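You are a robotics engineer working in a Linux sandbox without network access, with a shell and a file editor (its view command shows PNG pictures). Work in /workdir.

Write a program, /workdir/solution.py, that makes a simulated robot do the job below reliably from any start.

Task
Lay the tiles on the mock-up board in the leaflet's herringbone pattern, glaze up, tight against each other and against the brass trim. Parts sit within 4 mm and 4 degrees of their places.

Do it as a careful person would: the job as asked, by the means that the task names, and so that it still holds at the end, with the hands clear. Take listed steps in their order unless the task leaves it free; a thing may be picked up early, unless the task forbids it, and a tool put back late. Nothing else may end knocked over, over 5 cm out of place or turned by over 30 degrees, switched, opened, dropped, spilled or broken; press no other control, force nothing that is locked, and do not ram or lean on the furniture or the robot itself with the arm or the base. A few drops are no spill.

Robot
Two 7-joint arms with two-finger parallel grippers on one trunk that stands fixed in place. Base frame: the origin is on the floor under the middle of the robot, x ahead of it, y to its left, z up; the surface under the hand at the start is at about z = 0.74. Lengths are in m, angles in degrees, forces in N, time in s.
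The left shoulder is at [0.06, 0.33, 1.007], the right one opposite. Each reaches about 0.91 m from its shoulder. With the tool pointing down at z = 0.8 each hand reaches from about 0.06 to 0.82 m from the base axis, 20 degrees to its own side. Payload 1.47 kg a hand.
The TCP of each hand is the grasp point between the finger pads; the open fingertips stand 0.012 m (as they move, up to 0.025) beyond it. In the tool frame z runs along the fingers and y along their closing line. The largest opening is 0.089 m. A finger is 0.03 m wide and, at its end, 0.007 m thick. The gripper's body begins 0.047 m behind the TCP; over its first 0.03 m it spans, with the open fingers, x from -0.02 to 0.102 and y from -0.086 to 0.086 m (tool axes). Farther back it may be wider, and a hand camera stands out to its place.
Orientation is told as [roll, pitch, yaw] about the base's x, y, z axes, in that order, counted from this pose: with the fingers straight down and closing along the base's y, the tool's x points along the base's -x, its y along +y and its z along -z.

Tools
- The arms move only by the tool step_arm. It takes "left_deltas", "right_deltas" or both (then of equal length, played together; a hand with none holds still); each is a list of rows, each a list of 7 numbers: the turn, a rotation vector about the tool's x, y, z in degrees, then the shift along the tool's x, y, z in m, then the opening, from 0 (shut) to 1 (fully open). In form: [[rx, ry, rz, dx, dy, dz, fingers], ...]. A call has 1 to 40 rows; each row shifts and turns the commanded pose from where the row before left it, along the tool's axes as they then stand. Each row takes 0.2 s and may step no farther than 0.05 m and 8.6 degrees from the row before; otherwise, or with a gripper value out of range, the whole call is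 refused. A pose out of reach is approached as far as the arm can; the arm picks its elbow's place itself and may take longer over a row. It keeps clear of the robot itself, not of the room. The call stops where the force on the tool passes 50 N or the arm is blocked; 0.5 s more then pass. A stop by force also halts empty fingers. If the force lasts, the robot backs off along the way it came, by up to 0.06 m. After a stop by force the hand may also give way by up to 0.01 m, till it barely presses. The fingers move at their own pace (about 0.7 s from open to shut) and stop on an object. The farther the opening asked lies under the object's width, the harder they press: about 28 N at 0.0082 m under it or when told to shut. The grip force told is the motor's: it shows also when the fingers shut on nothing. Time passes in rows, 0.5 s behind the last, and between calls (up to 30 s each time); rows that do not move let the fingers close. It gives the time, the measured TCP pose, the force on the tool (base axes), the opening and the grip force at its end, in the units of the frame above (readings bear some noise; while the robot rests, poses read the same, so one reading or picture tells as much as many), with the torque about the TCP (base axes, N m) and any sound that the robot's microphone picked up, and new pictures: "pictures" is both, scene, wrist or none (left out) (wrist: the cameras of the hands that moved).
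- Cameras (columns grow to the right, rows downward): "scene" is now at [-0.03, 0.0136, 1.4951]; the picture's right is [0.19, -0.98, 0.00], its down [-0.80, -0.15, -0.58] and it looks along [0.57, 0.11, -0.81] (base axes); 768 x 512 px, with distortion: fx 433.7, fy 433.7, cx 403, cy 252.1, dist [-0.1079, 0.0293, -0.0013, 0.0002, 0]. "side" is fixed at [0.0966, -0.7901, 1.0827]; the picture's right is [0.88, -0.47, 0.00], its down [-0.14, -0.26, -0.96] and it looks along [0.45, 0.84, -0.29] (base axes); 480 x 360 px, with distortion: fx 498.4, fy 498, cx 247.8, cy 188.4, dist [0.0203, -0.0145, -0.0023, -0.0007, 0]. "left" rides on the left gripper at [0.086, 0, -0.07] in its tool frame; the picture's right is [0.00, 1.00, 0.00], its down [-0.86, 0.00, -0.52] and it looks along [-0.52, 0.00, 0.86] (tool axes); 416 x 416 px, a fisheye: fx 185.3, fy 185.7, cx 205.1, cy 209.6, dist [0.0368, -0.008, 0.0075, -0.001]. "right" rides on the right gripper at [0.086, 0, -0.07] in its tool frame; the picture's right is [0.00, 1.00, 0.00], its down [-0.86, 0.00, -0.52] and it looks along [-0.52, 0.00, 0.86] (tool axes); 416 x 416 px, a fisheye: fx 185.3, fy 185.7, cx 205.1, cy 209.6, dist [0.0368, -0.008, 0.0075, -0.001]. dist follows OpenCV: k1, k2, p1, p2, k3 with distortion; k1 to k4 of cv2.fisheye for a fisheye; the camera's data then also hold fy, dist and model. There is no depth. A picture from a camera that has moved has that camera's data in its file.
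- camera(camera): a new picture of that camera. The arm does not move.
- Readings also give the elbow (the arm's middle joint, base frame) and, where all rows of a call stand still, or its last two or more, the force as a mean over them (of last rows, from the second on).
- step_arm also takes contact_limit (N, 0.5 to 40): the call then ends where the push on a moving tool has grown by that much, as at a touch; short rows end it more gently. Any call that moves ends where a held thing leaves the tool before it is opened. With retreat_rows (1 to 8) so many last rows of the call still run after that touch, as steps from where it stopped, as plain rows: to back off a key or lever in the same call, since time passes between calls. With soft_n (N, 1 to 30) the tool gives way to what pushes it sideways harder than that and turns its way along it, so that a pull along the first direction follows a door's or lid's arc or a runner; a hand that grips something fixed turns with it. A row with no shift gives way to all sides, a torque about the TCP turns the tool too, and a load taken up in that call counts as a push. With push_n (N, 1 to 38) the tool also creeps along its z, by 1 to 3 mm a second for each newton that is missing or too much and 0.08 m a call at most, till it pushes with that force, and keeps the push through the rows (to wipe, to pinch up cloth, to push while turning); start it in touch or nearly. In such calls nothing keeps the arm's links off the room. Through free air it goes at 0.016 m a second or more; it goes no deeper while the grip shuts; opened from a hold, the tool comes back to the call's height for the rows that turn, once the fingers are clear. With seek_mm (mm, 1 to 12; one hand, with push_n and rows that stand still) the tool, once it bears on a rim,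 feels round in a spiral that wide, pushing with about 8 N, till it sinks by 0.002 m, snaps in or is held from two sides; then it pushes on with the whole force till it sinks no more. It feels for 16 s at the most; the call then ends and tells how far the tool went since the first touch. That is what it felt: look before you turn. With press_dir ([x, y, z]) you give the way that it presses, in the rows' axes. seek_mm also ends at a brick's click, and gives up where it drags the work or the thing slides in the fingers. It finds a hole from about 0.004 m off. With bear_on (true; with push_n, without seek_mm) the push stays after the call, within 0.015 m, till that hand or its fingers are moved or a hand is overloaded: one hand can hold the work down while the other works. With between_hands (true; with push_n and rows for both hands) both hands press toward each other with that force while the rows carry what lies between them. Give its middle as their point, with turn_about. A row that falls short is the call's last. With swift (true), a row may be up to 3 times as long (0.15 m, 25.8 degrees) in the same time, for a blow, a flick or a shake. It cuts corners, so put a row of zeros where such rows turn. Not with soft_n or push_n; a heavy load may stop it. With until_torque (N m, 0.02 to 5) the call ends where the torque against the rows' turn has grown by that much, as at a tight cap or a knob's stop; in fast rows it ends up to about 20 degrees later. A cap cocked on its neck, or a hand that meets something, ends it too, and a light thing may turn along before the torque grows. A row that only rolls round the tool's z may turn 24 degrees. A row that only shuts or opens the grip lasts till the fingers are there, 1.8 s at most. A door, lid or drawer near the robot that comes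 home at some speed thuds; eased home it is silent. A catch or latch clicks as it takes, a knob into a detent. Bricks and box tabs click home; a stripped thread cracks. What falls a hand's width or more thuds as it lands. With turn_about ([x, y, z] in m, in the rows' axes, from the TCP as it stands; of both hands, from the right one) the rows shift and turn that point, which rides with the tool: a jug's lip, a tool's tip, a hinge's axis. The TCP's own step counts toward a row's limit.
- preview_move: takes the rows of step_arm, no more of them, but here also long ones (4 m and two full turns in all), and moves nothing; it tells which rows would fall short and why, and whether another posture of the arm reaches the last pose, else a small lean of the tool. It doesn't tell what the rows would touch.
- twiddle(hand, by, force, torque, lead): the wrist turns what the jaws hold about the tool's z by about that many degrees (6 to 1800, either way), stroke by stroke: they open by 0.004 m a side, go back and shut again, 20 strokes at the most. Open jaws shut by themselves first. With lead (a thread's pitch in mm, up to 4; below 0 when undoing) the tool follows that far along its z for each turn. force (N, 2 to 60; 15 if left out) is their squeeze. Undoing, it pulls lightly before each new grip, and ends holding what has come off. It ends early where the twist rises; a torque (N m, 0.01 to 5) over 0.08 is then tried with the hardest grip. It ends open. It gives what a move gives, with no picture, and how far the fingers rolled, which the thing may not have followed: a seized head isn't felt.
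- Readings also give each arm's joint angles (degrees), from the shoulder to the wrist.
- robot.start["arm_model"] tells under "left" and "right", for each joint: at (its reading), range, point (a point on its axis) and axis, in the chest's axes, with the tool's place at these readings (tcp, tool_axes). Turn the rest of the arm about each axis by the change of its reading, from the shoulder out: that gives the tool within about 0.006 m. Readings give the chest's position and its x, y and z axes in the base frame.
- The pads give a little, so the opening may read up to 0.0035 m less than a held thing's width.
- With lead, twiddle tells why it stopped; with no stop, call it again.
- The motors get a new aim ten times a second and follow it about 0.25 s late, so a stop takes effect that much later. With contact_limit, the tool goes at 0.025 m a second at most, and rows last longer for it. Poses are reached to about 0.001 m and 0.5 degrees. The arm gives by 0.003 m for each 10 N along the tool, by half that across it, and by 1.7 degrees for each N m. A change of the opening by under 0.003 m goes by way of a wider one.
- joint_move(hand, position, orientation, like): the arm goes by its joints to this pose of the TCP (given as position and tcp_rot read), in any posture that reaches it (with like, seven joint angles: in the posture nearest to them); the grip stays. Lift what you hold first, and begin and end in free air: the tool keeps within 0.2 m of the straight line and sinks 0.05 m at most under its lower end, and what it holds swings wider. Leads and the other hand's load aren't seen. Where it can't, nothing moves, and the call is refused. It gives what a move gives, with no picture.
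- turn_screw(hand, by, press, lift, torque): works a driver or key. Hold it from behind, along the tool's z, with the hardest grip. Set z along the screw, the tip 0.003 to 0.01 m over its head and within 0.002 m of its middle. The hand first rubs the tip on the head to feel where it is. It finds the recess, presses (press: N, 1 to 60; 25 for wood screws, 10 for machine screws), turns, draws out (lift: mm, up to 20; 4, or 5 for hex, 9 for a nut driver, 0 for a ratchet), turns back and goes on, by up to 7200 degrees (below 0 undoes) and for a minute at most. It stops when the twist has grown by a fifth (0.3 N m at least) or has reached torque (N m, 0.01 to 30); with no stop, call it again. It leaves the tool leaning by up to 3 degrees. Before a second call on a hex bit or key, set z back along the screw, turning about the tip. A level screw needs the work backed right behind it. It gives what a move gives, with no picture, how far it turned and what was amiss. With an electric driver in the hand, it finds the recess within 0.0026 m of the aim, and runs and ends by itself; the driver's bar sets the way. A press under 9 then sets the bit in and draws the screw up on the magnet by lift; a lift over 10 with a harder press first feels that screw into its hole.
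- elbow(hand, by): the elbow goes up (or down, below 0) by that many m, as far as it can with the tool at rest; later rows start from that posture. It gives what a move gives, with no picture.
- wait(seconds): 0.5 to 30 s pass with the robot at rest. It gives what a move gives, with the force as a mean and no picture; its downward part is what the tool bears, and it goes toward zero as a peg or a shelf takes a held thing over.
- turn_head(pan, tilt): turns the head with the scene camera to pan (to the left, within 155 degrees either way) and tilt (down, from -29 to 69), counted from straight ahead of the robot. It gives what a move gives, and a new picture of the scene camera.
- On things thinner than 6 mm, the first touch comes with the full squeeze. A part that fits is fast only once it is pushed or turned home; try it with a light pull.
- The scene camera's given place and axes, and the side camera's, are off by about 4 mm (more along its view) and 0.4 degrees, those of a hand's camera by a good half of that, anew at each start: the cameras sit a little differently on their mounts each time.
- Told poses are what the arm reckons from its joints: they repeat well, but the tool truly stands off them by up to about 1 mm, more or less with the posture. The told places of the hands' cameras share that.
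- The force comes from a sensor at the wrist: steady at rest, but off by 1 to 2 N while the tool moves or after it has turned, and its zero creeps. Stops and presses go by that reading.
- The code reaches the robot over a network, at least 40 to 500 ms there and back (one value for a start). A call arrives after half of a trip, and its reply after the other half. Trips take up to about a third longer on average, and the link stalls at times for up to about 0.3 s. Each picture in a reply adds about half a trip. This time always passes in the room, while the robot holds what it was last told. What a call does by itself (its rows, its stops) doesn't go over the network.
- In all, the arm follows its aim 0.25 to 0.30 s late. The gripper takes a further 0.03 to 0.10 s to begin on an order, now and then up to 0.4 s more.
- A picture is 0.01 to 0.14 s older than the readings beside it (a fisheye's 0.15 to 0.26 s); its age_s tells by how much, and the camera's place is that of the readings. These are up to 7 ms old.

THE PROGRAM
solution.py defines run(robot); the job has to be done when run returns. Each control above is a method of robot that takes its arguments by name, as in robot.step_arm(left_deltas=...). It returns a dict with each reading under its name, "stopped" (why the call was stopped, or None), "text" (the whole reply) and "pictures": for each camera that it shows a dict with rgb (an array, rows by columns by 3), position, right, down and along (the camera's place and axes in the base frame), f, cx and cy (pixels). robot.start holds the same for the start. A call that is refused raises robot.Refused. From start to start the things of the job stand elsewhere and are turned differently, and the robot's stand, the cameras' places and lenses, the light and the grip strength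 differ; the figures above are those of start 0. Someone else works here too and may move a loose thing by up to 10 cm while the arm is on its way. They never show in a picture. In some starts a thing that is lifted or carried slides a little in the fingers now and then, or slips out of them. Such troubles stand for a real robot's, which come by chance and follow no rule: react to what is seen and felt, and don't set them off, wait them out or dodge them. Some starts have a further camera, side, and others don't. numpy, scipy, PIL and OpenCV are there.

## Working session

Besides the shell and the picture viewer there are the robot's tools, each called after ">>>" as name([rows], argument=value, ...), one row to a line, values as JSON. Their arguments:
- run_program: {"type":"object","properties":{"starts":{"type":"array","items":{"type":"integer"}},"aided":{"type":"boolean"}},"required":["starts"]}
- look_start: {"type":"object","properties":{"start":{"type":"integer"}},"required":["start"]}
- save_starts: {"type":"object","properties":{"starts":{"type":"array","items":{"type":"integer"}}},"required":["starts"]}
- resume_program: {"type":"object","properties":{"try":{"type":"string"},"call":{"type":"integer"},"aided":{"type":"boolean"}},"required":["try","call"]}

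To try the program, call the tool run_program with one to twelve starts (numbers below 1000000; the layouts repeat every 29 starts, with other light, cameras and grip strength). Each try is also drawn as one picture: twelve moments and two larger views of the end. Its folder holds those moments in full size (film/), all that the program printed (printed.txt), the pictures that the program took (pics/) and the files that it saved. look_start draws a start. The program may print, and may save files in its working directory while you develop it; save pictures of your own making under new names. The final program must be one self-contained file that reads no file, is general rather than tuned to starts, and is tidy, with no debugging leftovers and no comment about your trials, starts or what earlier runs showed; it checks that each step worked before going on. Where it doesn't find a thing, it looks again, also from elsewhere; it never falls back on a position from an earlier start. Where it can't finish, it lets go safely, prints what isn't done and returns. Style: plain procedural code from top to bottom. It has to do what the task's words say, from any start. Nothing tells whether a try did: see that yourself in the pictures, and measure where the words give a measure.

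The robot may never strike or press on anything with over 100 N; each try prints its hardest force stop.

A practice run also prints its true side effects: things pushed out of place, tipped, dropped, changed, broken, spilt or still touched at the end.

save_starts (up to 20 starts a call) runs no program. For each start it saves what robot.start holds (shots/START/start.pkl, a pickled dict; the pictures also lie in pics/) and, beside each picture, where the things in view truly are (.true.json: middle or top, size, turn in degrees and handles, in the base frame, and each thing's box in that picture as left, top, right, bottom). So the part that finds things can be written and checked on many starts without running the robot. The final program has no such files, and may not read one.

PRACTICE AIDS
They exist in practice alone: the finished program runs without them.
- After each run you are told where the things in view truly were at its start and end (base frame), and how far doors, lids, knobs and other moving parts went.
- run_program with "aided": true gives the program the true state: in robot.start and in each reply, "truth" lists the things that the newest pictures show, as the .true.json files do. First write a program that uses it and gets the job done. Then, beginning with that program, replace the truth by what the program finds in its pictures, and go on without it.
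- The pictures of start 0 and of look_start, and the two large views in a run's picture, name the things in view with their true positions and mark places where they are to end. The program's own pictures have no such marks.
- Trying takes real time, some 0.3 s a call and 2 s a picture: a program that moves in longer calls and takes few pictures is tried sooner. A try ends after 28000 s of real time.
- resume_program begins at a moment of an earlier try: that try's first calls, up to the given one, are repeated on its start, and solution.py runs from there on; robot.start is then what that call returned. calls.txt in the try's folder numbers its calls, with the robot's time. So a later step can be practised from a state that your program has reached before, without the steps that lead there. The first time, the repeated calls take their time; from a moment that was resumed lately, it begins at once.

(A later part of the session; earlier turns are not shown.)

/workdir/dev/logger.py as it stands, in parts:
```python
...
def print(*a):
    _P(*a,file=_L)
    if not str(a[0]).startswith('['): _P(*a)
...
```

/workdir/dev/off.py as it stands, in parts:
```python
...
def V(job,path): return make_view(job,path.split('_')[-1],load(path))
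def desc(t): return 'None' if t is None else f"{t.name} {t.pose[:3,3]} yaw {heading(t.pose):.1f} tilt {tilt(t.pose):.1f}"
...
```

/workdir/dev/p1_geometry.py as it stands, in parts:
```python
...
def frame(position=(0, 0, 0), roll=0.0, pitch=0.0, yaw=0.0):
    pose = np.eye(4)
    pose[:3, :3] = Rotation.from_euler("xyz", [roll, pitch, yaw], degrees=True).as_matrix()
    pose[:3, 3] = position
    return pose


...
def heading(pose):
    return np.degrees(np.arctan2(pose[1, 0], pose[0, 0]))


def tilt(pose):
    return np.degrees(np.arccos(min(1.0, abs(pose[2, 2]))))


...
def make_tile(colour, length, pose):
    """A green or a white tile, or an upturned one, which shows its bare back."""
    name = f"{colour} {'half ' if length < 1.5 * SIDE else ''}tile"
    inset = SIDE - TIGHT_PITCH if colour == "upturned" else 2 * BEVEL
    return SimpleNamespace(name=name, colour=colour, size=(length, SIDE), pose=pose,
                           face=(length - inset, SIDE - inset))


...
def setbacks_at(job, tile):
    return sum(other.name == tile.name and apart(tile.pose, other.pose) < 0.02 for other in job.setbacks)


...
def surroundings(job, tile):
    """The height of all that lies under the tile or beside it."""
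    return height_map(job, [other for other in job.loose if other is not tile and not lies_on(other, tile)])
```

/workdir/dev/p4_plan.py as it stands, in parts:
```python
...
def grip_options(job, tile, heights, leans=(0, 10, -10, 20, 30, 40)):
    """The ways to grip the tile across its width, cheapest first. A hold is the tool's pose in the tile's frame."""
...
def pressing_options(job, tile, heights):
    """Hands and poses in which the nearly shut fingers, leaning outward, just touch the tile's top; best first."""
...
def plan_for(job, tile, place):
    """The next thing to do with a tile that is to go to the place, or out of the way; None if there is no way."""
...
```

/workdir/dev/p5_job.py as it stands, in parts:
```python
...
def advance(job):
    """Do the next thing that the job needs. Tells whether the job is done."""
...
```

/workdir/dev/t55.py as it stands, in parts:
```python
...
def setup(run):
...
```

```bash
cd /workdir; cat dev/p1_geometry.py; cat dev/p3_motion.py
```

```text
"""Lay the backsplash tiles on the mock-up board in the leaflet's herringbone pattern.

The head camera finds the board and the loose tiles, a hand camera measures each tile from close by.
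A tile is gripped across its width, set down a finger's thickness short of its place and pushed home
from its two free sides. Poses are 4 x 4 matrices in the base frame. A tile's or the board's pose is
the middle of its top face; a tile's x runs along its length, the board's x and y point at the trims.
"""
from contextlib import suppress
from itertools import product
from types import SimpleNamespace

import cv2
import numpy as np
from numpy.linalg import inv, norm
from scipy.optimize import least_squares, linprog
from scipy.spatial.transform import Rotation

SIDE, THICKNESS, BEVEL, TIGHT_PITCH = 0.05, 0.01, 0.0014, 0.0497
BOARD_SIZE, BOARD_THICKNESS = (0.25, 0.35), 0.018
FIELD_SIZE, TRIM_WIDTH = (0.2, 0.3), 0.01
LEAFLET_SIZE, LEAFLET_SLOPE = (0.3, 0.42), 60
ROUGH_TABLE_HEIGHT = 0.74

# The leaflet's steps 2 to 6, a line each: colour, row and column from the trim's corner, rows, columns.
PATTERN = [
    ("green", 0, 0, 1, 1), ("white", 0, 1, 1, 2), ("white", 1, 0, 1, 2),
    ("white", 2, 0, 1, 1), ("green", 3, 0, 1, 1), ("green", 2, 1, 2, 1),
    ("green", 1, 2, 2, 1), ("green", 0, 3, 2, 1), ("green", 0, 4, 1, 1),
    ("white", 0, 5, 1, 1), ("white", 1, 4, 1, 2), ("white", 2, 3, 1, 2),
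    ("white", 3, 2, 1, 2), ("green", 3, 4, 1, 1), ("green", 2, 5, 2, 1),
]

HANDS = ("left", "right")
UPPER_ARM, FOREARM, WRIST_OFFSET, TOOL_LENGTH = 0.298, 0.351, 0.076, 0.247
STRETCH_RANGE, BEARING_RANGE, TWIST_LIMIT, LEAST_BEND = (0.2, 0.635), (-55, 90), 150, 27
FULL_OPENING, FINGER_WIDTH, FINGER_THICKNESS = 0.0888, 0.03, 0.007
TOUCH_OPENING, GRIP_OPENING, RELEASE_OPENING, DRAG_OPENING = 0.044, 0.036, 0.056, 0.015
HOVER, CARRY_CLEARANCE = 0.065, 0.018
FINGER_ROOM, PUSH_HEIGHT, PUSH_BEYOND = 0.021, 0.003, 0.007
HEAD_TURNS = ((0, 0), (25, 0), (-25, 0), (0, -12), (0, 12))
SNUG, FAIR = (0.002, 2.5), (0.0035, 3.5)
MOST_SECONDS, MOST_FRESH_STARTS = 3600, 5

LEAST_TABLE_LEVEL, BURNT_OUT_LEVEL = 90, 242
CELL = 0.002
MAP_CORNER, MAP_SHAPE = np.array([0.1, -1.0]), (550, 1000)
UP = np.array([0.0, 0.0, 1.0])


class Setback(Exception):
    """A step did not work out; the job goes on from a fresh look at the table."""


# ---------------------------------------------------------------- geometry

def unit(vector):
    return vector / norm(vector, axis=-1, keepdims=True)


def frame(position=(0, 0, 0), roll=0.0, pitch=0.0, yaw=0.0):
    pose = np.eye(4)
    pose[:3, :3] = Rotation.from_euler("xyz", [roll, pitch, yaw], degrees=True).as_matrix()
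    pose[:3, 3] = position
    return pose


def shifted(pose, by):
    pose = pose.copy()
    pose[:3, 3] += by
    return pose


def levelled(pose, height):
    return frame([*pose[:2, 3], height], yaw=heading(pose))


def transform(pose, points):
    return np.asarray(points) @ pose[:3, :3].T + pose[:3, 3]


def heading(pose):
    return np.degrees(np.arctan2(pose[1, 0], pose[0, 0]))


def tilt(pose):
    return np.degrees(np.arccos(min(1.0, abs(pose[2, 2]))))


def apart(a, b):
    return norm(a[:2, 3] - b[:2, 3])


def angle_between(a, b):
    return np.degrees(np.arccos(np.clip((np.sum(a[:3, :3] * b[:3, :3]) - 1) / 2, -1, 1)))


def corners(size, margin=0.0):
    return np.array([[1, 1, 0], [-1, 1, 0], [-1, -1, 0], [1, -1, 0]]) * np.append(np.divide(size, 2) + margin, 0)


def lattice(size, spacing, margin=0.0):
    """Points that cover a rectangle about the origin, as rows by columns by 3."""
    spans = [side + 2 * margin for side in size]
    x, y = np.meshgrid(*[np.linspace(-s / 2, s / 2, round(s / spacing) + 1) for s in spans], indexing="ij")
    return np.stack([x, y, np.zeros_like(x)], axis=-1)


def make_tile(colour, length, pose):
    """A green or a white tile, or an upturned one, which shows its bare back."""
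    name = f"{colour} {'half ' if length < 1.5 * SIDE else ''}tile"
    inset = SIDE - TIGHT_PITCH if colour == "upturned" else 2 * BEVEL
    return SimpleNamespace(name=name, colour=colour, size=(length, SIDE), pose=pose,
                           face=(length - inset, SIDE - inset))


def moved(tile, pose):
    return make_tile(tile.colour, tile.size[0], pose)


def face_points(tile):
    return transform(tile.pose, lattice(tile.size, 0.005, -0.005))


def lowest_corner(tile):
    return transform(tile.pose, corners(tile.size))[:, 2].min()


def symmetries(tile):
    return range(0, 360, 90 if tile.size[0] == SIDE else 180)


def overlap(a, b):
    """The share of the smaller tile that the other one covers, seen from above."""
    if apart(a.pose, b.pose) > 3 * SIDE:
        return 0.0
    outlines = [np.float32(1000 * transform(t.pose, corners(t.size))[:, :2]) for t in (a, b)]
    return cv2.intersectConvexConvex(*outlines)[0] / (1e6 * SIDE * min(a.size[0], b.size[0]))


def lies_on(upper, lower):
    return upper.pose[2, 3] > lower.pose[2, 3] + 0.003 and overlap(upper, lower) > 0.005


def on_table(job, tile):
    return tile.pose[2, 3] < job.table + THICKNESS + 0.003


def over_board(job, points, margin=0.0):
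    return np.all(abs(transform(inv(job.board), points)[..., :2]) < np.divide(BOARD_SIZE, 2) + margin, axis=-1)


def setbacks_at(job, tile):
    return sum(other.name == tile.name and apart(tile.pose, other.pose) < 0.02 for other in job.setbacks)


def pattern_places(board):
    places = []
    for colour, row, column, rows, columns in PATTERN:
        middle = np.divide(FIELD_SIZE, 2) - TIGHT_PITCH * np.array([row + rows / 2, column + columns / 2])
        pose = board @ frame([*middle, THICKNESS], yaw=90 if columns > rows else 0)
        places.append(make_tile(colour, SIDE * rows * columns, pose))
    return places


def misfit(job, tile, place):
    """How far the tile has still to go along the board's axes, and by how many degrees it is askew."""
    period = symmetries(tile).step
    askew = (heading(inv(place.pose) @ tile.pose) + period / 2) % period - period / 2
    return (place.pose[:3, 3] - tile.pose[:3, 3]) @ job.board[:3, :3], abs(askew)


# ---------------------------------------------------------------- the map of the table

def map_points(height):
    rows, columns = np.indices(MAP_SHAPE)
    return np.dstack([MAP_CORNER[0] + CELL * rows, MAP_CORNER[1] + CELL * columns, np.full(MAP_SHAPE, height)])


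def look_up(grid, points):
    index = np.clip(np.rint((points[..., :2] - MAP_CORNER) / CELL).astype(int), 0, np.subtract(MAP_SHAPE, 1))
    return grid[index[..., 0], index[..., 1]]


def paint(grid, outline, value):
    cells = (outline[:, :2] - MAP_CORNER) / CELL
    return cv2.fillConvexPoly(grid, np.int32(np.rint(16 * cells[:, ::-1])), float(value), shift=4)


def height_map(job, tiles=()):
    """The height of the table, the board with its trims and laid tiles, the given tiles and the leaflet."""
    depth, width = FIELD_SIZE
    top = job.board @ frame(THICKNESS * UP)
    slabs = [(job.board, BOARD_SIZE),
             (top @ frame([(depth + TRIM_WIDTH) / 2, TRIM_WIDTH / 2, 0]), (TRIM_WIDTH, width + TRIM_WIDTH)),
             (top @ frame([0, (width + TRIM_WIDTH) / 2, 0]), (depth, TRIM_WIDTH))]
    slabs += [(tile.pose, tile.size) for tile in [*job.places[:job.laid], *tiles]]
    heights = np.full(MAP_SHAPE, job.table, np.float32)
    for pose, size in sorted(slabs, key=lambda slab: slab[0][2, 3]):
        paint(heights, transform(pose, corners(size, -CELL / 2)), pose[2, 3])
    return np.maximum(heights, job.leaflet)


def surroundings(job, tile):
    """The height of all that lies under the tile or beside it."""
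    return height_map(job, [other for other in job.loose if other is not tile and not lies_on(other, tile)])


# ---------------------------------------------------------------- moving the arms

def fingertip(opening):
    """How far the fingertips stand beyond the TCP; their linkage swings them forward as they shut."""
    return np.interp(opening, [0, 0.031, 0.049, 0.062, 0.076, 0.089], [0.0244, 0.0249, 0.0229, 0.0207, 0.0169, 0.0122])


def gripper_points(opening, closed_to):
    """Points round the gripper in its own frame, over all that the fingers sweep as they close."""
    tip, outer = fingertip(closed_to), opening / 2 + FINGER_THICKNESS + 0.002
    across = np.linspace(-0.5, 0.5, 7) * FINGER_WIDTH
    half = np.array([
        *product(across, np.linspace(closed_to / 2 + 0.002, outer, 4), (tip,)),
        *product(across, np.linspace(closed_to / 2 + 0.002, outer + 0.004, 4), (tip - 0.007,)),
        *product(across, (outer + 0.007,), (tip - 0.016, tip - 0.035)),
        *product((-0.01, 0.01), (0.056 + 0.4 * opening,), (-0.035, -0.06)),
        *product((-0.03, 0.03), (0, 0.053), (-0.043,)),
        *product((-0.06, 0.07, 0.112), (0.02,), (-0.06, -0.1)),
        *product((-0.045, 0.045), (0, 0.053), (-0.09, -0.145, -0.2))])
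    return np.vstack([half, half * [1, -1, 1]])


def is_clear(heights, pose, points):
    points = transform(pose, points)
    return bool(np.all(points[..., 2] > look_up(heights, points)))


def wrist(job, hand, pose):
    """For a tool pose, elbow up: the wrist's distance and outward bearing from the shoulder, its twist and bend."""
    offset = pose[:3, 3] - TOOL_LENGTH * pose[:3, 2] - job.shoulder[hand]
    x, y, z = offset @ pose[:3, :3]
    across = np.hypot(x, y) - WRIST_OFFSET
    stretch = np.hypot(across, z)
    forearm = np.arccos(min(1, (FOREARM ** 2 + stretch ** 2 - UPPER_ARM ** 2) / (2 * FOREARM * stretch)))
    return SimpleNamespace(stretch=stretch, twist=np.degrees(np.arctan2(y, x)),
                           bearing=np.degrees(np.arctan2(offset[1], offset[0])) * np.sign(job.shoulder[hand][1]),
                           bend=np.degrees(np.arctan2(across, z) - forearm))


def in_reach(job, hand, pose):
    arm = wrist(job, hand, pose)
    return (STRETCH_RANGE[0] < arm.stretch < STRETCH_RANGE[1] and BEARING_RANGE[0] < arm.bearing < BEARING_RANGE[1]
            and abs(arm.twist) < TWIST_LIMIT and arm.bend > LEAST_BEND)


def tool_pose(job, hand, position, along, twist):
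    """The pose with the fingers along a direction and the last joint turned by twist."""
    z = unit(along)
    y = unit(np.cross(z, position - job.shoulder[hand]))
    pose = frame(position)
    pose[:3, :3] = np.column_stack([np.cross(y, z), y, z])
    return pose @ frame(yaw=-twist)


def way(job, hand, start, goal, step):
    """Poses, a row each, along a line that skirts the shoulder and turns the last joint the way that it can go."""
    shoulder = job.shoulder[hand]
    ends = np.array([[*pose[:3, 3] - shoulder, *pose[:3, 2], wrist(job, hand, pose).twist] for pose in (start, goal)])
    least_radius = min(0.36, *norm(ends[:, :2], axis=1))
    for count in range(1 + int(norm(goal[:3, 3] - start[:3, 3]) / step), 120):
        rows = np.linspace(*ends, count + 1)
        rows[:, :2] *= np.maximum(1, least_radius / norm(rows[:, :2], axis=1, keepdims=True))
        poses = [tool_pose(job, hand, shoulder + row[:3], row[3:6], row[6]) for row in rows]
        strides = np.diff(rows, axis=0)
        if (norm(strides[:, :3], axis=1).max() <= step and abs(strides[0, 6]) < 16
                and max(angle_between(a, b) for a, b in zip(poses, poses[1:])) < 8.4):
            return poses[1:]
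    raise Setback(f"the {hand} hand has no way to its goal")


def way_round(job, hand, start, goal, step):
    """The direct way if that keeps the gripper off the leaflet, else one that swings in toward the robot."""
    sweep = gripper_points(FULL_OPENING, FULL_OPENING)
    ways = []
    for limit in max(start[0, 3], goal[0, 3]) - np.arange(0, 0.25, 0.04):
        inner = [shifted(pose, [limit - pose[0, 3], 0, 0]) for pose in (start, goal) if pose[0, 3] > limit]
        poses = [pose for a, b in zip([start, *inner], [*inner, goal]) for pose in way(job, hand, a, b, step)]
        ways.append((sum(not is_clear(job.leaflet, pose, sweep) for pose in poses), poses))
        if ways[-1][0] == 0:
            break
    return min(ways, key=lambda entry: entry[0])[1]


def measured_pose(job, hand):
    return frame(job.reply[f"{hand}_position"], *job.reply[f"{hand}_tcp_rot"]) @ frame(pitch=180)


def stands_at(job, hand, pose, distance, angle):
    now = measured_pose(job, hand)
    return norm(now[:3, 3] - pose[:3, 3]) < distance and angle_between(now, pose) < angle


def holds_tile(job, hand):
    return abs(job.reply[f"{hand}_gripper_width"] - SIDE) < 0.005 and job.reply[f"{hand}_finger_force"] > 4


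def play(job, hand, poses, **options):
    """Run the hand through the poses, a row each. Tells whether it got through, neither stopped nor led astray."""
    for first in range(0, len(poses), 40):
        part = [job.aim[hand], *poses[first:first + 40]]
        steps = [inv(a) @ b for a, b in zip(part, part[1:])]
        rows = [[*Rotation.from_matrix(step[:3, :3]).as_rotvec(degrees=True), *step[:3, 3],
                 job.opening[hand] / FULL_OPENING] for step in steps]
        job.reply = job.robot.step_arm(**{f"{hand}_deltas": np.array(rows).tolist()}, **options)
        job.aim[hand] = part[-1]
        if job.reply["stopped"] or not stands_at(job, hand, part[-1], 0.02, 4):
            job.aim[hand] = measured_pose(job, hand)
            return False
    return True


def travel(job, hand, *goals, step=0.048, look=False):
    """Move through free air by way of the goals; with look, give the hand camera's view at rest at the end."""
    for _ in range(3):
        poses = []
        for start, goal in zip([job.aim[hand], *goals], goals):
            poses += way_round(job, hand, start, goal, step) + [goal]
        through = play(job, hand, poses, pictures="wrist") if look else play(job, hand, poses[:-1])
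        if not through:
            break
        if stands_at(job, hand, goals[-1], 0.003, 1.5):
            return make_view(job, hand, job.reply["pictures"][hand]) if look else None
        job.aim[hand] = measured_pose(job, hand)
        goals = goals[-1:]
    raise Setback(job.reply["stopped"] or f"the {hand} hand falls short of its goal")


def feel(job, hand, direction, distance, beyond, limit=5.0):
    """Move till a touch, slowly about the distance where it is expected, and at most so far beyond.

    Gives how far the hand went and whether it touched.
    """
    start = job.aim[hand]
    slow_from = max(0.0, distance - 0.003)
    stride = 0.004 if direction[2] < -0.5 else 0.0025
    marks = [*np.arange(slow_from, 1e-4, -stride)[::-1],
             *np.linspace(slow_from, distance + beyond, 2 + int((distance + beyond - slow_from) / 0.0013))[1:]]
    touched = not play(job, hand, [shifted(start, mark * direction) for mark in marks], contact_limit=limit)
    went = (measured_pose(job, hand)[:3, 3] - start[:3, 3]) @ direction
    if touched:
        job.aim[hand] = shifted(start, went * direction)
    return went, touched


def set_fingers(job, hand, opening):
    job.opening[hand] = opening
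    play(job, hand, [job.aim[hand]])


def raised(job, pose, clearance=HOVER):
    """The pose itself, or the one straight above it that has the fingertips that high over the laid tiles."""
    floor = job.board[2, 3] + THICKNESS + fingertip(0) + clearance
    return shifted(pose, max(0.0, floor - pose[2, 3]) * UP)


def parking_pose(job, hand):
    shoulder = job.shoulder[hand]
    return frame(shoulder + [0.08, 0.41 * np.sign(shoulder[1]), 0.05], roll=180)


def settle_arm(job, hand):
    """Put the arm into its parking posture: out to the side, the elbow up and no joint near its end."""
    pose = parking_pose(job, hand)
    try:
        job.reply = job.robot.joint_move(hand=hand, position=pose[:3, 3].tolist(), orientation=[0, 0, 180],
                                         like=[-79, -12, 0, 115, 0, 77, -79])
    except job.robot.Refused:
        travel(job, hand, pose)
        return
    job.aim[hand] = measured_pose(job, hand) if job.reply["stopped"] else pose


def let_go(job, hand):
    """If the hand still holds a tile, lower it till it bears and open the fingers."""
    if holds_tile(job, hand):
        feel(job, hand, -UP, max(0, job.aim[hand][2, 3] - fingertip(SIDE) - job.table), 0.003, limit=4.0)
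        set_fingers(job, hand, RELEASE_OPENING)


def park(job):
    """Take the working hand out of the head camera's sight and the other hand's way."""
    hand = job.working
    if hand is None:
        return
    let_go(job, hand)
    with suppress(Setback):  # an arm that falls short on the direct way still gets there by its joints
        if raised(job, job.aim[hand], 0.03)[2, 3] > job.aim[hand][2, 3]:
            travel(job, hand, raised(job, job.aim[hand]), step=0.02)
        travel(job, hand, parking_pose(job, hand))
    settle_arm(job, hand)
    job.working = None


def employ(job, hand):
    if job.working != hand:
        park(job)
        job.working = hand
```

```bash
cd /workdir; mkdir -p dev/bak16; cp dev/p[0-9]_*.py solution.py dev/bak16/; ls runs | tail -12; cat runs/032_start470958/printed.txt; cat dev/ends.py; cat dev/off.py; tail -60 runs/032_start470958/calls.txt | cut -c1-160
```

```text
030_start936724
031_start936724
032_start158020
032_start227746
032_start2906
032_start346113
032_start41207
032_start470958
032_start583402
032_start719875
032_start864290
032_start99331
Setback: the fingers did not close on the green half tile
Setback: no hand gets at the white tile
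Setback: no hand gets at the white tile
Setback: no hand gets at the white tile
Setback: no hand gets at the white tile
Setback: the white tile is not where it was
Setback: the white tile is not where it was
Setback: the green tile is not where it was
Setback: the white tile is not where it was
Setback: the white tile is not where it was
Setback: no tile to go on with is in sight and within reach
Setback: the white tile is not where it was
Setback: no tile to go on with is in sight and within reach
Setback: no tile to go on with is in sight and within reach
Setback: no tile to go on with is in sight and within reach
Setback: no tile to go on with is in sight and within reach
Setback: no tile to go on with is in sight and within reach
Not done: 0 of 15 tiles are not laid; the rest may not be tight.
exec(open('/workdir/dev/off.py').read())
ims=[]
for run in sum((sorted(glob.glob(f'/workdir/runs/{n}_*')) for n in sys.argv[1:]),[]):
    fs=[f[:-4] for f in sorted(glob.glob(f'{run}/pics/*.png'),key=lambda f:int(f.split('/')[-1].split('_')[0]))]
    sc=[i for i,f in enumerate(fs) if 'scene' in f][2:]
    job=newjob(); c=spot_board(job,V(job,fs[sc[0]]))[:2,3]
    v=V(job,fs[sc[-1]+2]); P=(lattice((.28,.38),.0015)+[*c,.768])[::-1,::-1]
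    im=cv2.remap(v.lens['rgb'][:,:,::-1].copy(),np.float32(project(v,P)),None,cv2.INTER_CUBIC)
    cv2.putText(im,run.split('/')[-1].replace('start',''),(3,183),0,.45,(0,0,255),1); ims.append(im)
ims+=[np.zeros_like(ims[0])]*(-len(ims)%6)
cv2.imwrite('/workdir/pics/ends.png',np.vstack([np.hstack(ims[i:i+6]) for i in range(0,len(ims),6)]))
import json,glob,pickle,time,sys
for f in sorted(glob.glob('/workdir/dev/p[0-9]_*.py')): exec(compile(open(f).read(),f,'exec'))
np.set_printoptions(precision=4,suppress=True,linewidth=170)
def load(path):
    c=json.load(open(path+'.json')); c={k:(np.array(v) if isinstance(v,list) else v) for k,v in c.items()}
    c['rgb']=cv2.imread(path+'.png')[:,:,::-1].copy(); return c
def newjob():
    return SimpleNamespace(table=0.74,mounts={c:np.eye(4) for c in('scene','left','right')},bare=np.ones(MAP_SHAPE,bool),leaflet=np.zeros(MAP_SHAPE,np.float32),hidden=np.zeros(MAP_SHAPE,bool),setbacks=[],places=[],laid=0,loose=[],noted=[],failures=[],
      shoulder={'left':np.array([.06,.33,1.007]),'right':np.array([.06,-.33,1.007])})
def V(job,path): return make_view(job,path.split('_')[-1],load(path))
def desc(t): return 'None' if t is None else f"{t.name} {t.pose[:3,3]} yaw {heading(t.pose):.1f} tilt {tilt(t.pose):.1f}"
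def truetile(t): return make_tile(t['name'].split()[0],SIDE if 'half' in t['name'] else 2*SIDE,frame(np.add(t['centre'],[0,0,.005]),yaw=t['yaw']))
def draw(view,tiles,sc=2,im=None,col=(0,0,255)):
    if im is None: im=cv2.resize(view.lens['rgb'][:,:,::-1],None,fx=sc,fy=sc,interpolation=cv2.INTER_CUBIC)
    for t in tiles:
        c=corners(t.size); P=np.vstack([np.linspace(a,b,6) for a,b in zip(c,np.roll(c,-1,0))])
        cv2.polylines(im,[np.int32(((project(view,transform(t.pose,P))+.5)*sc-.5)*16)],True,col if t.colour=='green' else (255,0,0),1,cv2.LINE_AA,4)
    return im
def case(path):
    c=pickle.load(open(path,'rb')); job=SimpleNamespace(**c['job'])
    if hasattr(job,'leaflet'): job.hidden=job.leaflet
    job.leaflet=np.zeros(MAP_SHAPE,np.float32)
    for k in('bare','hidden'): setattr(job,k,np.unpackbits(getattr(job,k)).reshape(MAP_SHAPE)>0)
    views=[make_view(job,v['camera'],{**v['lens'],'rgb':cv2.imdecode(v['lens']['rgb'],1)}) for v in c['views']]
    return job,views,c['args'],c
496 1374.5 s turn_head
497 1377.7 s turn_head
498 1380.8 s step_arm
499 1383.2 s step_arm
500 1386.3 s step_arm
501 1388.8 s step_arm
502 1394.3 s step_arm
503 1397.5 s joint_move
504 1401.4 s step_arm
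505 1404.1 s step_arm
506 1407.8 s step_arm
507 1409.1 s joint_move
508 1410.2 s turn_head
509 1413.2 s turn_head
510 1416.6 s turn_head
511 1419.7 s turn_head
512 1423.0 s turn_head
513 1426.2 s turn_head
514 1429.3 s step_arm
515 1431.8 s step_arm
516 1435.2 s step_arm
517 1437.7 s step_arm
518 1443.3 s step_arm
519 1446.5 s joint_move
520 1449.5 s step_arm
521 1451.8 s step_arm
522 1455.7 s step_arm
523 1457.0 s joint_move
524 1458.1 s turn_head
525 1461.3 s turn_head
526 1465.0 s turn_head
527 1468.3 s turn_head
528 1471.4 s turn_head
529 1474.5 s turn_head
530 1477.8 s step_arm
531 1480.2 s step_arm
532 1483.4 s step_arm
533 1486.1 s step_arm
534 1491.7 s step_arm
535 1495.0 s joint_move
536 1498.0 s step_arm
537 1500.6 s step_arm
538 1504.6 s step_arm
539 1505.9 s joint_move
540 1506.9 s turn_head
541 1509.9 s turn_head
542 1513.3 s turn_head
543 1516.3 s turn_head
544 1519.4 s turn_head
545 1522.3 s turn_head
546 1525.3 s step_arm
547 1527.7 s step_arm
548 1531.0 s step_arm
549 1533.5 s step_arm
550 1539.1 s step_arm
551 1542.5 s joint_move
552 1545.5 s step_arm
553 1547.8 s step_arm
554 1552.3 s step_arm
555 1554.4 s joint_move
```

```bash
cd /workdir; python3 dev/ends.py 032; ls runs/032_start470958 runs/032_start470958/film; ls runs/032_start470958/pics/*.png | wc -l
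```

```text
runs/032_start470958:
calls.txt
film
film.png
pics
printed.txt
solution.py

runs/032_start470958/film:
00_0s.png
01_487s.png
02_888s.png
03_1002s.png
04_1195s.png
05_1320s.png
06_1371s.png
07_1420s.png
08_1465s.png
09_1507s.png
10_1516s.png
11_1554s.png
240
```

View /workdir/pics/ends.png

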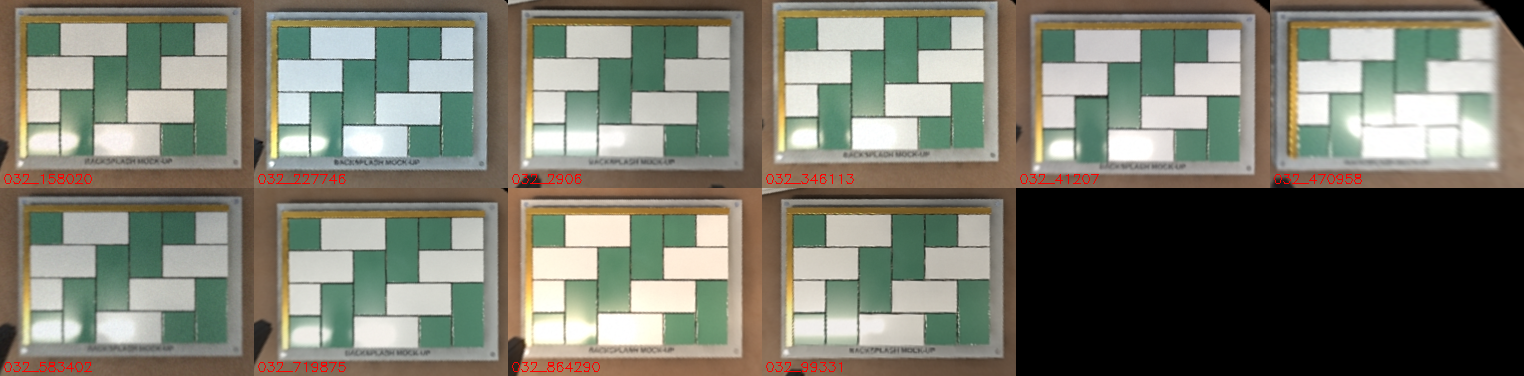

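View /workdir/runs/032_start470958/film.png

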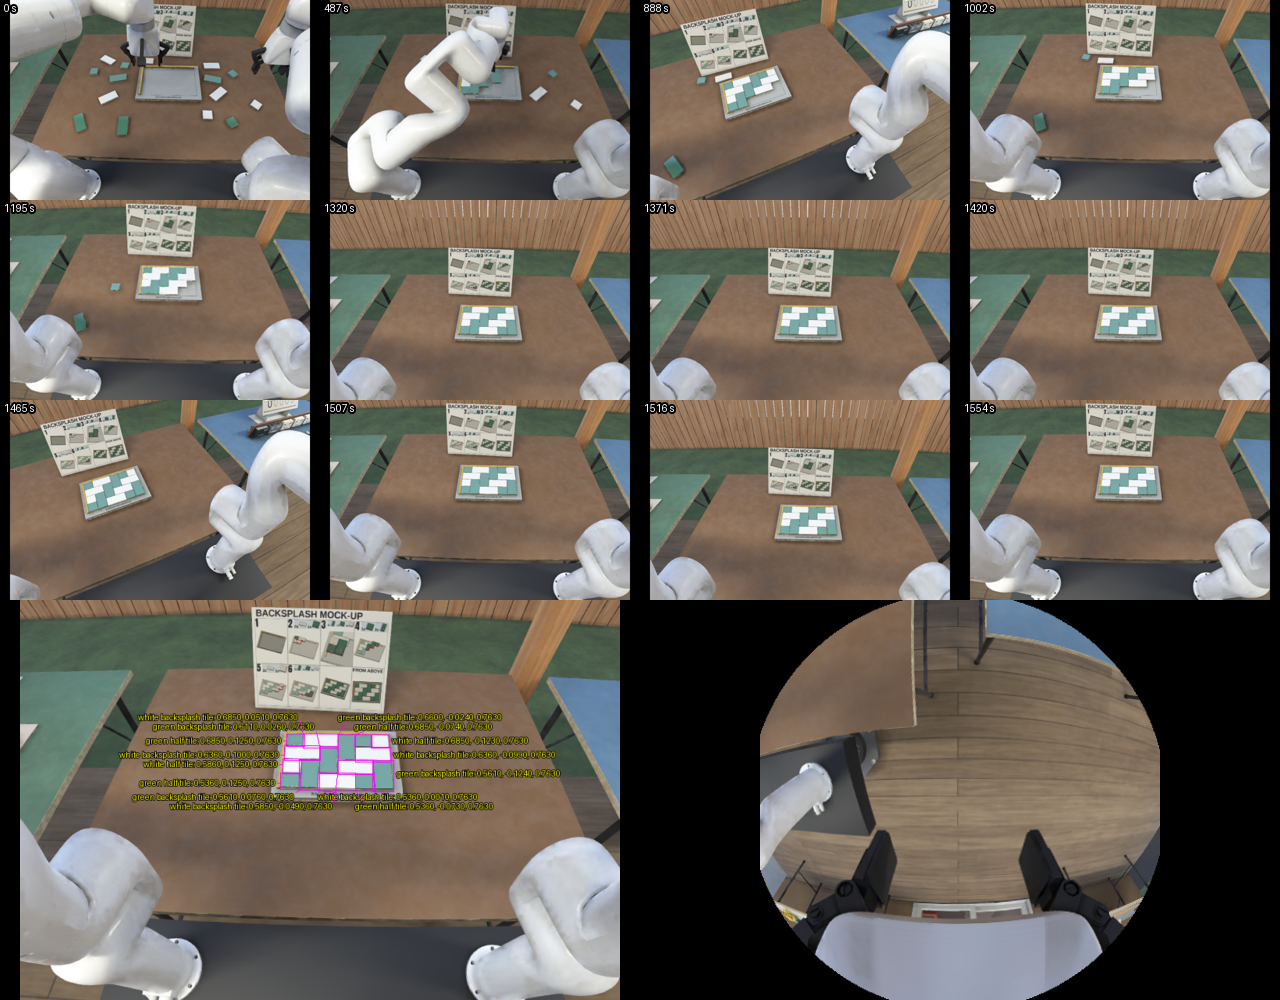

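```bash
cd /workdir; cat > dev/t56.py <<'E'
exec(open('/workdir/dev/t55.py').read().split("if __name__")[0])
job,F=setup('032_start470958')
ks=sorted(F)
print(' '.join(f"{k}{F[k].split('_')[-1][0]}" for k in ks))
E
python3 dev/t56.py; cat runs/032_start470958/pics/$(ls runs/032_start470958/pics | grep json | head -1)
```

```text
0s 4s 5r 7r 8r 13l 15l 16l 25s 26l 38s 39l 46l 50l 62l 67s 68l 74l 78l 89l 93s 94r 95r 101r 105r 115r 120s 121r 127r 130r 141r 144s 145r 150r 154r 164r 167s 168l 173l 178l 188l 191s 192r 197r 200r 210r 215s 216l 221l 224l 225l 227l 228l 238l 239l 240l 241l 246s 247l 248l 249l 252r 253r 259r 262r 272r 275s 276r 281r 284r 294r 297s 298r 303r 306r 316r 319s 320l 321l 326l 329l 339l 342s 343l 346s 347l 350s 351l 354s 355l 358s 359s 360s 361s 362s 363s 364l 365l 366l 367l 368l 371s 372s 373s 374s 375s 376s 377l 378l 379l 380l 381l 384s 385s 386s 387s 388s 389s 390l 391l 392l 393l 394l 397s 398l 399l 400l 401l 404s 405s 406s 407s 408s 409s 410l 411l 412l 413l 414l 417s 418s 419s 420s 421s 422s 423l 424l 425l 426l 429r 430r 433s 434l 435l 436l 437l 440s 441l 446l 449l 452s 453l 457l 458l 463l 466l 475l 480s 481l 486l 489l 498l 501s 502l 507l 510l 519l 522s 523s 524s 525s 526s 527s 528l 529l 530l 531l 534r 535r 538s 539s 540s 541s 542s 543s 544l 545l 546l 547l 550r 551r 554s 555s 556s 557s 558s 559s 560l 561l 562l 563l 566r 567r 570s 571s 572s 573s 574s 575s 576l 577l 578l 579l 582r 583r 586s 587s 588s 589s 590s 591s 592l 593l 594l 595l 598r 599r
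{"position": [0.3697, 0.0843, 1.115], "right": [0.0002, 1.0, -0.0009], "down": [0.8541, 0.0003, 0.52], "along": [0.52, -0.0008, -0.8541], "f": 185.3, "cx": 205.1, "cy": 209.6, "fy": 185.7, "dist": [0.0368, -0.008, 0.0075, -0.001], "model": "fisheye", "age_s": 0.222}
```

```bash
cd /workdir; cat > dev/t56.py <<'E'
exec(open('/workdir/dev/t55.py').read().split("if __name__")[0])
job,F=setup('032_start470958')
job.laid=12; job.at_work_on=None; job.in_doubt=False; job.fresh_starts=0
ks=iter([k for k in sorted(F) if k>=342])
def nxt(kind):
    k=next(ks); assert (kind=='s')==('scene' in F[k]),(k,kind); global last; last=k; return V(job,F[k])
def head_view(job,*a): return nxt('s')
def views_from_above(job,point,height=.12,hand=None,twists=(-100,0,100)):
    vs=[nxt('h') for t in twists]; job.working=vs[0].camera; return vs
def park(job): job.working=None
_ts=take_stock
def take_stock(job,view,m,w):
    _ts(job,view,m,w); print('  stock',last,[desc(t)+f' sb{setbacks_at(job,t)}' for t in job.loose])
def travel(job,hand,*g,look=False,**k):
    job.aim[hand]=g[-1]
    if look: return nxt('h')
    raise SystemExit('moves on')
job.opening={}
for i in range(14):
    try: advance(job)
    except Setback as s:
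        print('Setback',s,desc(job.at_work_on))
        if job.at_work_on is None: job.setbacks=[]; job.fresh_starts+=1
        else: job.setbacks.append(job.at_work_on)
E
time python3 dev/t56.py 2>&1 | cut -c1-420
```

```text
Traceback (most recent call last):
  File "/workdir/dev/t56.py", line 20, in <module>
    try: advance(job)
         ~~~~~~~^^^^^
  File "/workdir/dev/p5_job.py", line 352, in advance
    if not job.located:
           ^^^^^^^^^^^
AttributeError: 'types.SimpleNamespace' object has no attribute 'located'
real	0m5.417s
user	0m6.061s
sys	0m0.100s
```

```bash
cd /workdir; sed -i 's/^job.laid=12;/job.located=True; job.laid=12;/' dev/t56.py; time python3 dev/t56.py 2>&1 | cut -c1-460
```

```text
  stock 342 ['white tile [0.7832 0.1482 0.75  ] yaw 88.9 tilt 0.0 sb0', 'green tile [0.3431 0.4365 0.75  ] yaw 27.0 tilt 0.0 sb0', 'green half tile [0.8161 0.2781 0.75  ] yaw 78.9 tilt 0.0 sb0']
Setback no hand gets at the white tile white tile [0.7835 0.1455 0.75  ] yaw 88.1 tilt 0.0
  stock 346 ['green tile [0.3431 0.4365 0.75  ] yaw 27.0 tilt 0.0 sb0', 'white tile [0.7832 0.1482 0.75  ] yaw 88.9 tilt 0.0 sb1', 'green half tile [0.8161 0.2782 0.75  ] yaw 78.8 tilt 0.0 sb0']
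Setback no hand gets at the white tile white tile [0.7847 0.1483 0.75  ] yaw 88.1 tilt 0.0
  stock 350 ['green tile [0.3431 0.4366 0.75  ] yaw 27.2 tilt 0.0 sb0', 'green half tile [0.8161 0.2782 0.75  ] yaw 78.8 tilt 0.0 sb0', 'white tile [0.7832 0.1482 0.75  ] yaw 88.9 tilt 0.0 sb2']
Setback no hand gets at the white tile white tile [0.7847 0.1484 0.75  ] yaw 88.2 tilt 0.0
  stock 354 ['green tile [0.3431 0.4366 0.75  ] yaw 27.0 tilt 0.0 sb0', 'green half tile [0.8161 0.2782 0.75  ] yaw 78.8 tilt 0.0 sb0', 'white tile [0.7832 0.1482 0.75  ] yaw 88.9 tilt 0.0 sb3']
Setback no hand gets at the white tile white tile [0.785  0.1494 0.75  ] yaw 88.2 tilt 0.0
  stock 358 ['green tile [0.3431 0.4365 0.75  ] yaw 26.9 tilt 0.0 sb0', 'green half tile [0.8161 0.2782 0.75  ] yaw 78.8 tilt 0.0 sb0', 'white tile [0.7832 0.1482 0.75  ] yaw 88.9 tilt 0.0 sb4']
  stock 359 ['green half tile [0.8157 0.2779 0.75  ] yaw 78.9 tilt 0.0 sb0', 'green tile [0.3435 0.4355 0.75  ] yaw 28.4 tilt 0.0 sb0', 'white tile [0.7836 0.148  0.75  ] yaw 88.7 tilt 0.0 sb4']
  stock 360 ['green tile [0.3433 0.4368 0.75  ] yaw 27.3 tilt 0.0 sb0', 'green half tile [0.8166 0.2777 0.75  ] yaw 78.1 tilt 0.0 sb0', 'white tile [0.7839 0.148  0.75  ] yaw 88.8 tilt 0.0 sb4']
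  stock 361 ['green tile [0.3425 0.4364 0.75  ] yaw 27.5 tilt 0.0 sb0', 'green half tile [0.8158 0.2782 0.75  ] yaw 78.3 tilt 0.0 sb0', 'white tile [0.7835 0.1481 0.75  ] yaw 88.6 tilt 0.0 sb4']
  stock 362 ['green tile [0.3436 0.4364 0.75  ] yaw 27.0 tilt 0.0 sb0', 'green half tile [0.8162 0.278  0.75  ] yaw 78.0 tilt 0.0 sb0', 'white tile [0.7837 0.1481 0.75  ] yaw 88.4 tilt 0.0 sb4']
  stock 364 ['green tile [0.3436 0.4364 0.75  ] yaw 27.0 tilt 0.0 sb0', 'green half tile [0.8162 0.278  0.75  ] yaw 78.0 tilt 0.0 sb0', 'white tile [0.7837 0.1481 0.75  ] yaw 88.4 tilt 0.0 sb4', 'white tile [0.3427 0.4368 0.75  ] yaw 27.4 tilt 0.0 sb0']
Setback the white tile is not where it was white tile [0.3427 0.4368 0.75  ] yaw 27.4 tilt 0.0
  stock 371 ['green tile [0.3431 0.4366 0.75  ] yaw 26.9 tilt 0.0 sb0', 'green half tile [0.8164 0.2781 0.75  ] yaw 77.8 tilt 0.0 sb0', 'white tile [0.7838 0.1482 0.75  ] yaw 89.4 tilt 0.0 sb4']
  stock 372 ['green half tile [0.8158 0.2777 0.75  ] yaw 78.3 tilt 0.0 sb0', 'green tile [0.3441 0.434  0.75  ] yaw 31.9 tilt 0.0 sb0', 'white tile [0.7836 0.1479 0.75  ] yaw 88.6 tilt 0.0 sb4']
  stock 373 ['green tile [0.3434 0.4369 0.75  ] yaw 27.3 tilt 0.0 sb0', 'green half tile [0.8164 0.278  0.75  ] yaw 77.4 tilt 0.0 sb0', 'white tile [0.7839 0.1482 0.75  ] yaw 88.7 tilt 0.0 sb4']
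  stock 374 ['green tile [0.3424 0.4365 0.75  ] yaw 27.4 tilt 0.0 sb0', 'green half tile [0.816 0.278 0.75 ] yaw 78.3 tilt 0.0 sb0', 'white tile [0.7838 0.1481 0.75  ] yaw 88.8 tilt 0.0 sb4']
  stock 375 ['green tile [0.3434 0.4365 0.75  ] yaw 27.5 tilt 0.0 sb0', 'green half tile [0.8162 0.2781 0.75  ] yaw 78.8 tilt 0.0 sb0', 'white tile [0.7837 0.1481 0.75  ] yaw 88.1 tilt 0.0 sb4']
  stock 377 ['green tile [0.3434 0.4365 0.75  ] yaw 27.5 tilt 0.0 sb0', 'green half tile [0.8162 0.2781 0.75  ] yaw 78.8 tilt 0.0 sb0', 'white tile [0.7837 0.1481 0.75  ] yaw 88.1 tilt 0.0 sb4', 'white tile [0.3427 0.436  0.75  ] yaw 27.4 tilt 0.0 sb1']
Setback the white tile is not where it was white tile [0.3427 0.436  0.75  ] yaw 27.4 tilt 0.0
  stock 384 ['green tile [0.3432 0.4367 0.75  ] yaw 26.8 tilt 0.0 sb0', 'green half tile [0.8163 0.2784 0.75  ] yaw 78.2 tilt 0.0 sb0', 'white tile [0.7834 0.1483 0.75  ] yaw 88.7 tilt 0.0 sb4']
  stock 385 ['green half tile [0.8159 0.2779 0.75  ] yaw 78.3 tilt 0.0 sb0', 'green tile [0.3433 0.4353 0.75  ] yaw 28.6 tilt 0.0 sb0', 'white tile [0.7836 0.1478 0.75  ] yaw 88.6 tilt 0.0 sb4']
  stock 386 ['green tile [0.3433 0.437  0.75  ] yaw 27.1 tilt 0.0 sb0', 'green half tile [0.8165 0.2779 0.75  ] yaw 77.6 tilt 0.0 sb0', 'white tile [0.7838 0.1481 0.75  ] yaw 88.7 tilt 0.0 sb4']
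  stock 387 ['green tile [0.3424 0.4364 0.75  ] yaw 27.3 tilt 0.0 sb0', 'green half tile [0.8155 0.2783 0.75  ] yaw 78.4 tilt 0.0 sb0', 'white tile [0.7834 0.1482 0.75  ] yaw 88.3 tilt 0.0 sb4']
  stock 388 ['green tile [0.3435 0.4364 0.75  ] yaw 27.6 tilt 0.0 sb0', 'green half tile [0.8163 0.278  0.75  ] yaw 78.8 tilt 0.0 sb0', 'white tile [0.7836 0.1482 0.75  ] yaw 88.2 tilt 0.0 sb4']
  stock 390 ['green tile [0.3435 0.4364 0.75  ] yaw 27.6 tilt 0.0 sb0', 'green half tile [0.8163 0.278  0.75  ] yaw 78.8 tilt 0.0 sb0', 'white tile [0.7836 0.1482 0.75  ] yaw 88.2 tilt 0.0 sb4', 'white tile [0.3424 0.4372 0.75  ] yaw 27.4 tilt 0.0 sb2']
  stock 391 ['green tile [0.3435 0.4364 0.75  ] yaw 27.6 tilt 0.0 sb0', 'green half tile [0.8163 0.278  0.75  ] yaw 78.8 tilt 0.0 sb0', 'white tile [0.7836 0.1482 0.75  ] yaw 88.2 tilt 0.0 sb4', 'white tile [0.3424 0.4372 0.75  ] yaw 27.4 tilt 0.0 sb2']
  stock 392 ['green tile [0.3435 0.4364 0.75  ] yaw 27.6 tilt 0.0 sb0', 'green half tile [0.8163 0.278  0.75  ] yaw 78.8 tilt 0.0 sb0', 'white tile [0.7836 0.1482 0.75  ] yaw 88.2 tilt 0.0 sb4', 'white tile [0.3424 0.4372 0.75  ] yaw 27.4 tilt 0.0 sb2']
  stock 393 ['green tile [0.3435 0.4364 0.75  ] yaw 27.6 tilt 0.0 sb0', 'green half tile [0.8163 0.278  0.75  ] yaw 78.8 tilt 0.0 sb0', 'white tile [0.7836 0.1482 0.75  ] yaw 88.2 tilt 0.0 sb4', 'white tile [0.3424 0.4372 0.75  ] yaw 27.4 tilt 0.0 sb2']
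  stock 394 ['green tile [0.3435 0.4364 0.75  ] yaw 27.6 tilt 0.0 sb0', 'green half tile [0.8163 0.278  0.75  ] yaw 78.8 tilt 0.0 sb0', 'white tile [0.7836 0.1482 0.75  ] yaw 88.2 tilt 0.0 sb4', 'white tile [0.3424 0.4372 0.75  ] yaw 27.4 tilt 0.0 sb2']
Traceback (most recent call last):
  File "/workdir/dev/t56.py", line 20, in <module>
    try: advance(job)
         ~~~~~~~^^^^^
  File "/workdir/dev/p5_job.py", line 362, in advance
    handle(job, *(choose(job, place) or search(job, place)))
                                        ~~~~~~^^^^^^^^^^^^
  File "/workdir/dev/p5_job.py", line 308, in search
    take_stock(job, views_from_above(job, point, 0.22, twists=(0,))[0], point, 0.6)
                    ~~~~~~~~~~~~~~~~^^^^^^^^^^^^^^^^^^^^^^^^^^^^^^^
  File "/workdir/dev/t56.py", line 9, in views_from_above
    vs=[nxt('h') for t in twists]; job.working=vs[0].camera; return vs
        ~~~^^^^^
  File "/workdir/dev/t56.py", line 6, in nxt
    k=next(ks); assert (kind=='s')==('scene' in F[k]),(k,kind); global last; last=k; return V(job,F[k])
                       ^^^^^^^^^^^^^^^^^^^^^^^^^^^^^^
AssertionError: (397, 'h')
real	0m49.239s
user	0m51.781s
sys	0m1.198s
```

```bash
cd /workdir; cat > dev/t57.py <<'E'
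exec(open('/workdir/dev/t55.py').read().split("if __name__")[0])
job,F=setup('032_start470958')
job.laid=12
print('board',job.board[:3,3],heading(job.board)); r,c=np.nonzero(job.leaflet); print('leaflet x from',.1+.002*r.min(),'y',-1+.002*c.min(),-1+.002*c.max())
g=make_tile('green',.05,frame([.8161,.2781,.75],yaw=78.9))
def pd(p): return 'None' if p is None else f"{p.action.__name__} {p.hand} cost {p.cost:.1f} -> {p.spot[:2,3]} lean {tilt(p.pose):.0f}"
for others in ([g],[]):
  for x in (.775,.78,.7832,.785,.79,.80,.81,.82):
    t=make_tile('white',.1,frame([x,.1483,.75],yaw=88.5)); job.loose=[t]+others
    h=surroundings(job,t)
    print(len(others),x,len(grip_options(job,t,h)),len(pressing_options(job,t,h)),pd(plan_for(job,t,job.places[12])), '| green:',pd(plan_for(job,g,None)) if others else '')
im=np.hstack([cv2.resize(cv2.imread(F[343]+'.png'),(512,512)),cv2.imread(F[342]+'.png')]); cv2.imwrite('/workdir/pics/z.png',im)
E
time python3 dev/t57.py; cat dev/t34.py
```

```text
board [0.6103 0.0002 0.758 ] 0.025309220880161954
leaflet x from 0.8119999999999999 y -0.18799999999999994 0.29200000000000004
1 0.775 0 247 None | green: drag left cost 30.3 -> [0.8016 0.3044] lean 30
1 0.78 0 253 None | green: drag left cost 30.3 -> [0.8016 0.3044] lean 30
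1 0.7832 0 250 drag left cost 31.0 -> [0.7515 0.2431] lean 15 | green: drag left cost 30.3 -> [0.8016 0.3044] lean 30
1 0.785 0 248 None | green: drag left cost 30.3 -> [0.8016 0.3044] lean 30
1 0.79 0 251 None | green: drag left cost 30.3 -> [0.8016 0.3044] lean 30
1 0.8 0 221 None | green: drag left cost 30.3 -> [0.8016 0.3044] lean 30
1 0.81 0 142 None | green: drag left cost 30.3 -> [0.8016 0.3044] lean 30
1 0.82 0 63 None | green: drag left cost 30.3 -> [0.8016 0.3044] lean 30
0 0.775 0 247 None | green: 
0 0.78 0 253 None | green: 
0 0.7832 0 250 drag left cost 30.9 -> [0.7546 0.2336] lean 15 | green: 
0 0.785 0 248 drag left cost 30.9 -> [0.7564 0.2336] lean 15 | green: 
0 0.79 0 251 drag left cost 30.9 -> [0.7614 0.2336] lean 15 | green: 
0 0.8 0 221 drag left cost 31.2 -> [0.7619 0.2621] lean 30 | green: 
0 0.81 0 142 drag left cost 31.5 -> [0.7624 0.2905] lean 30 | green: 
0 0.82 0 63 drag left cost 31.1 -> [0.7515 0.2344] lean 30 | green: 
__name__='x'; exec(open('dev/t7.py').read())
for s in range(int(sys.argv[1]),29,2):
    job,im=setup(s); sim(job,True,s)
real	0m8.141s
user	0m8.823s
sys	0m0.092s
```

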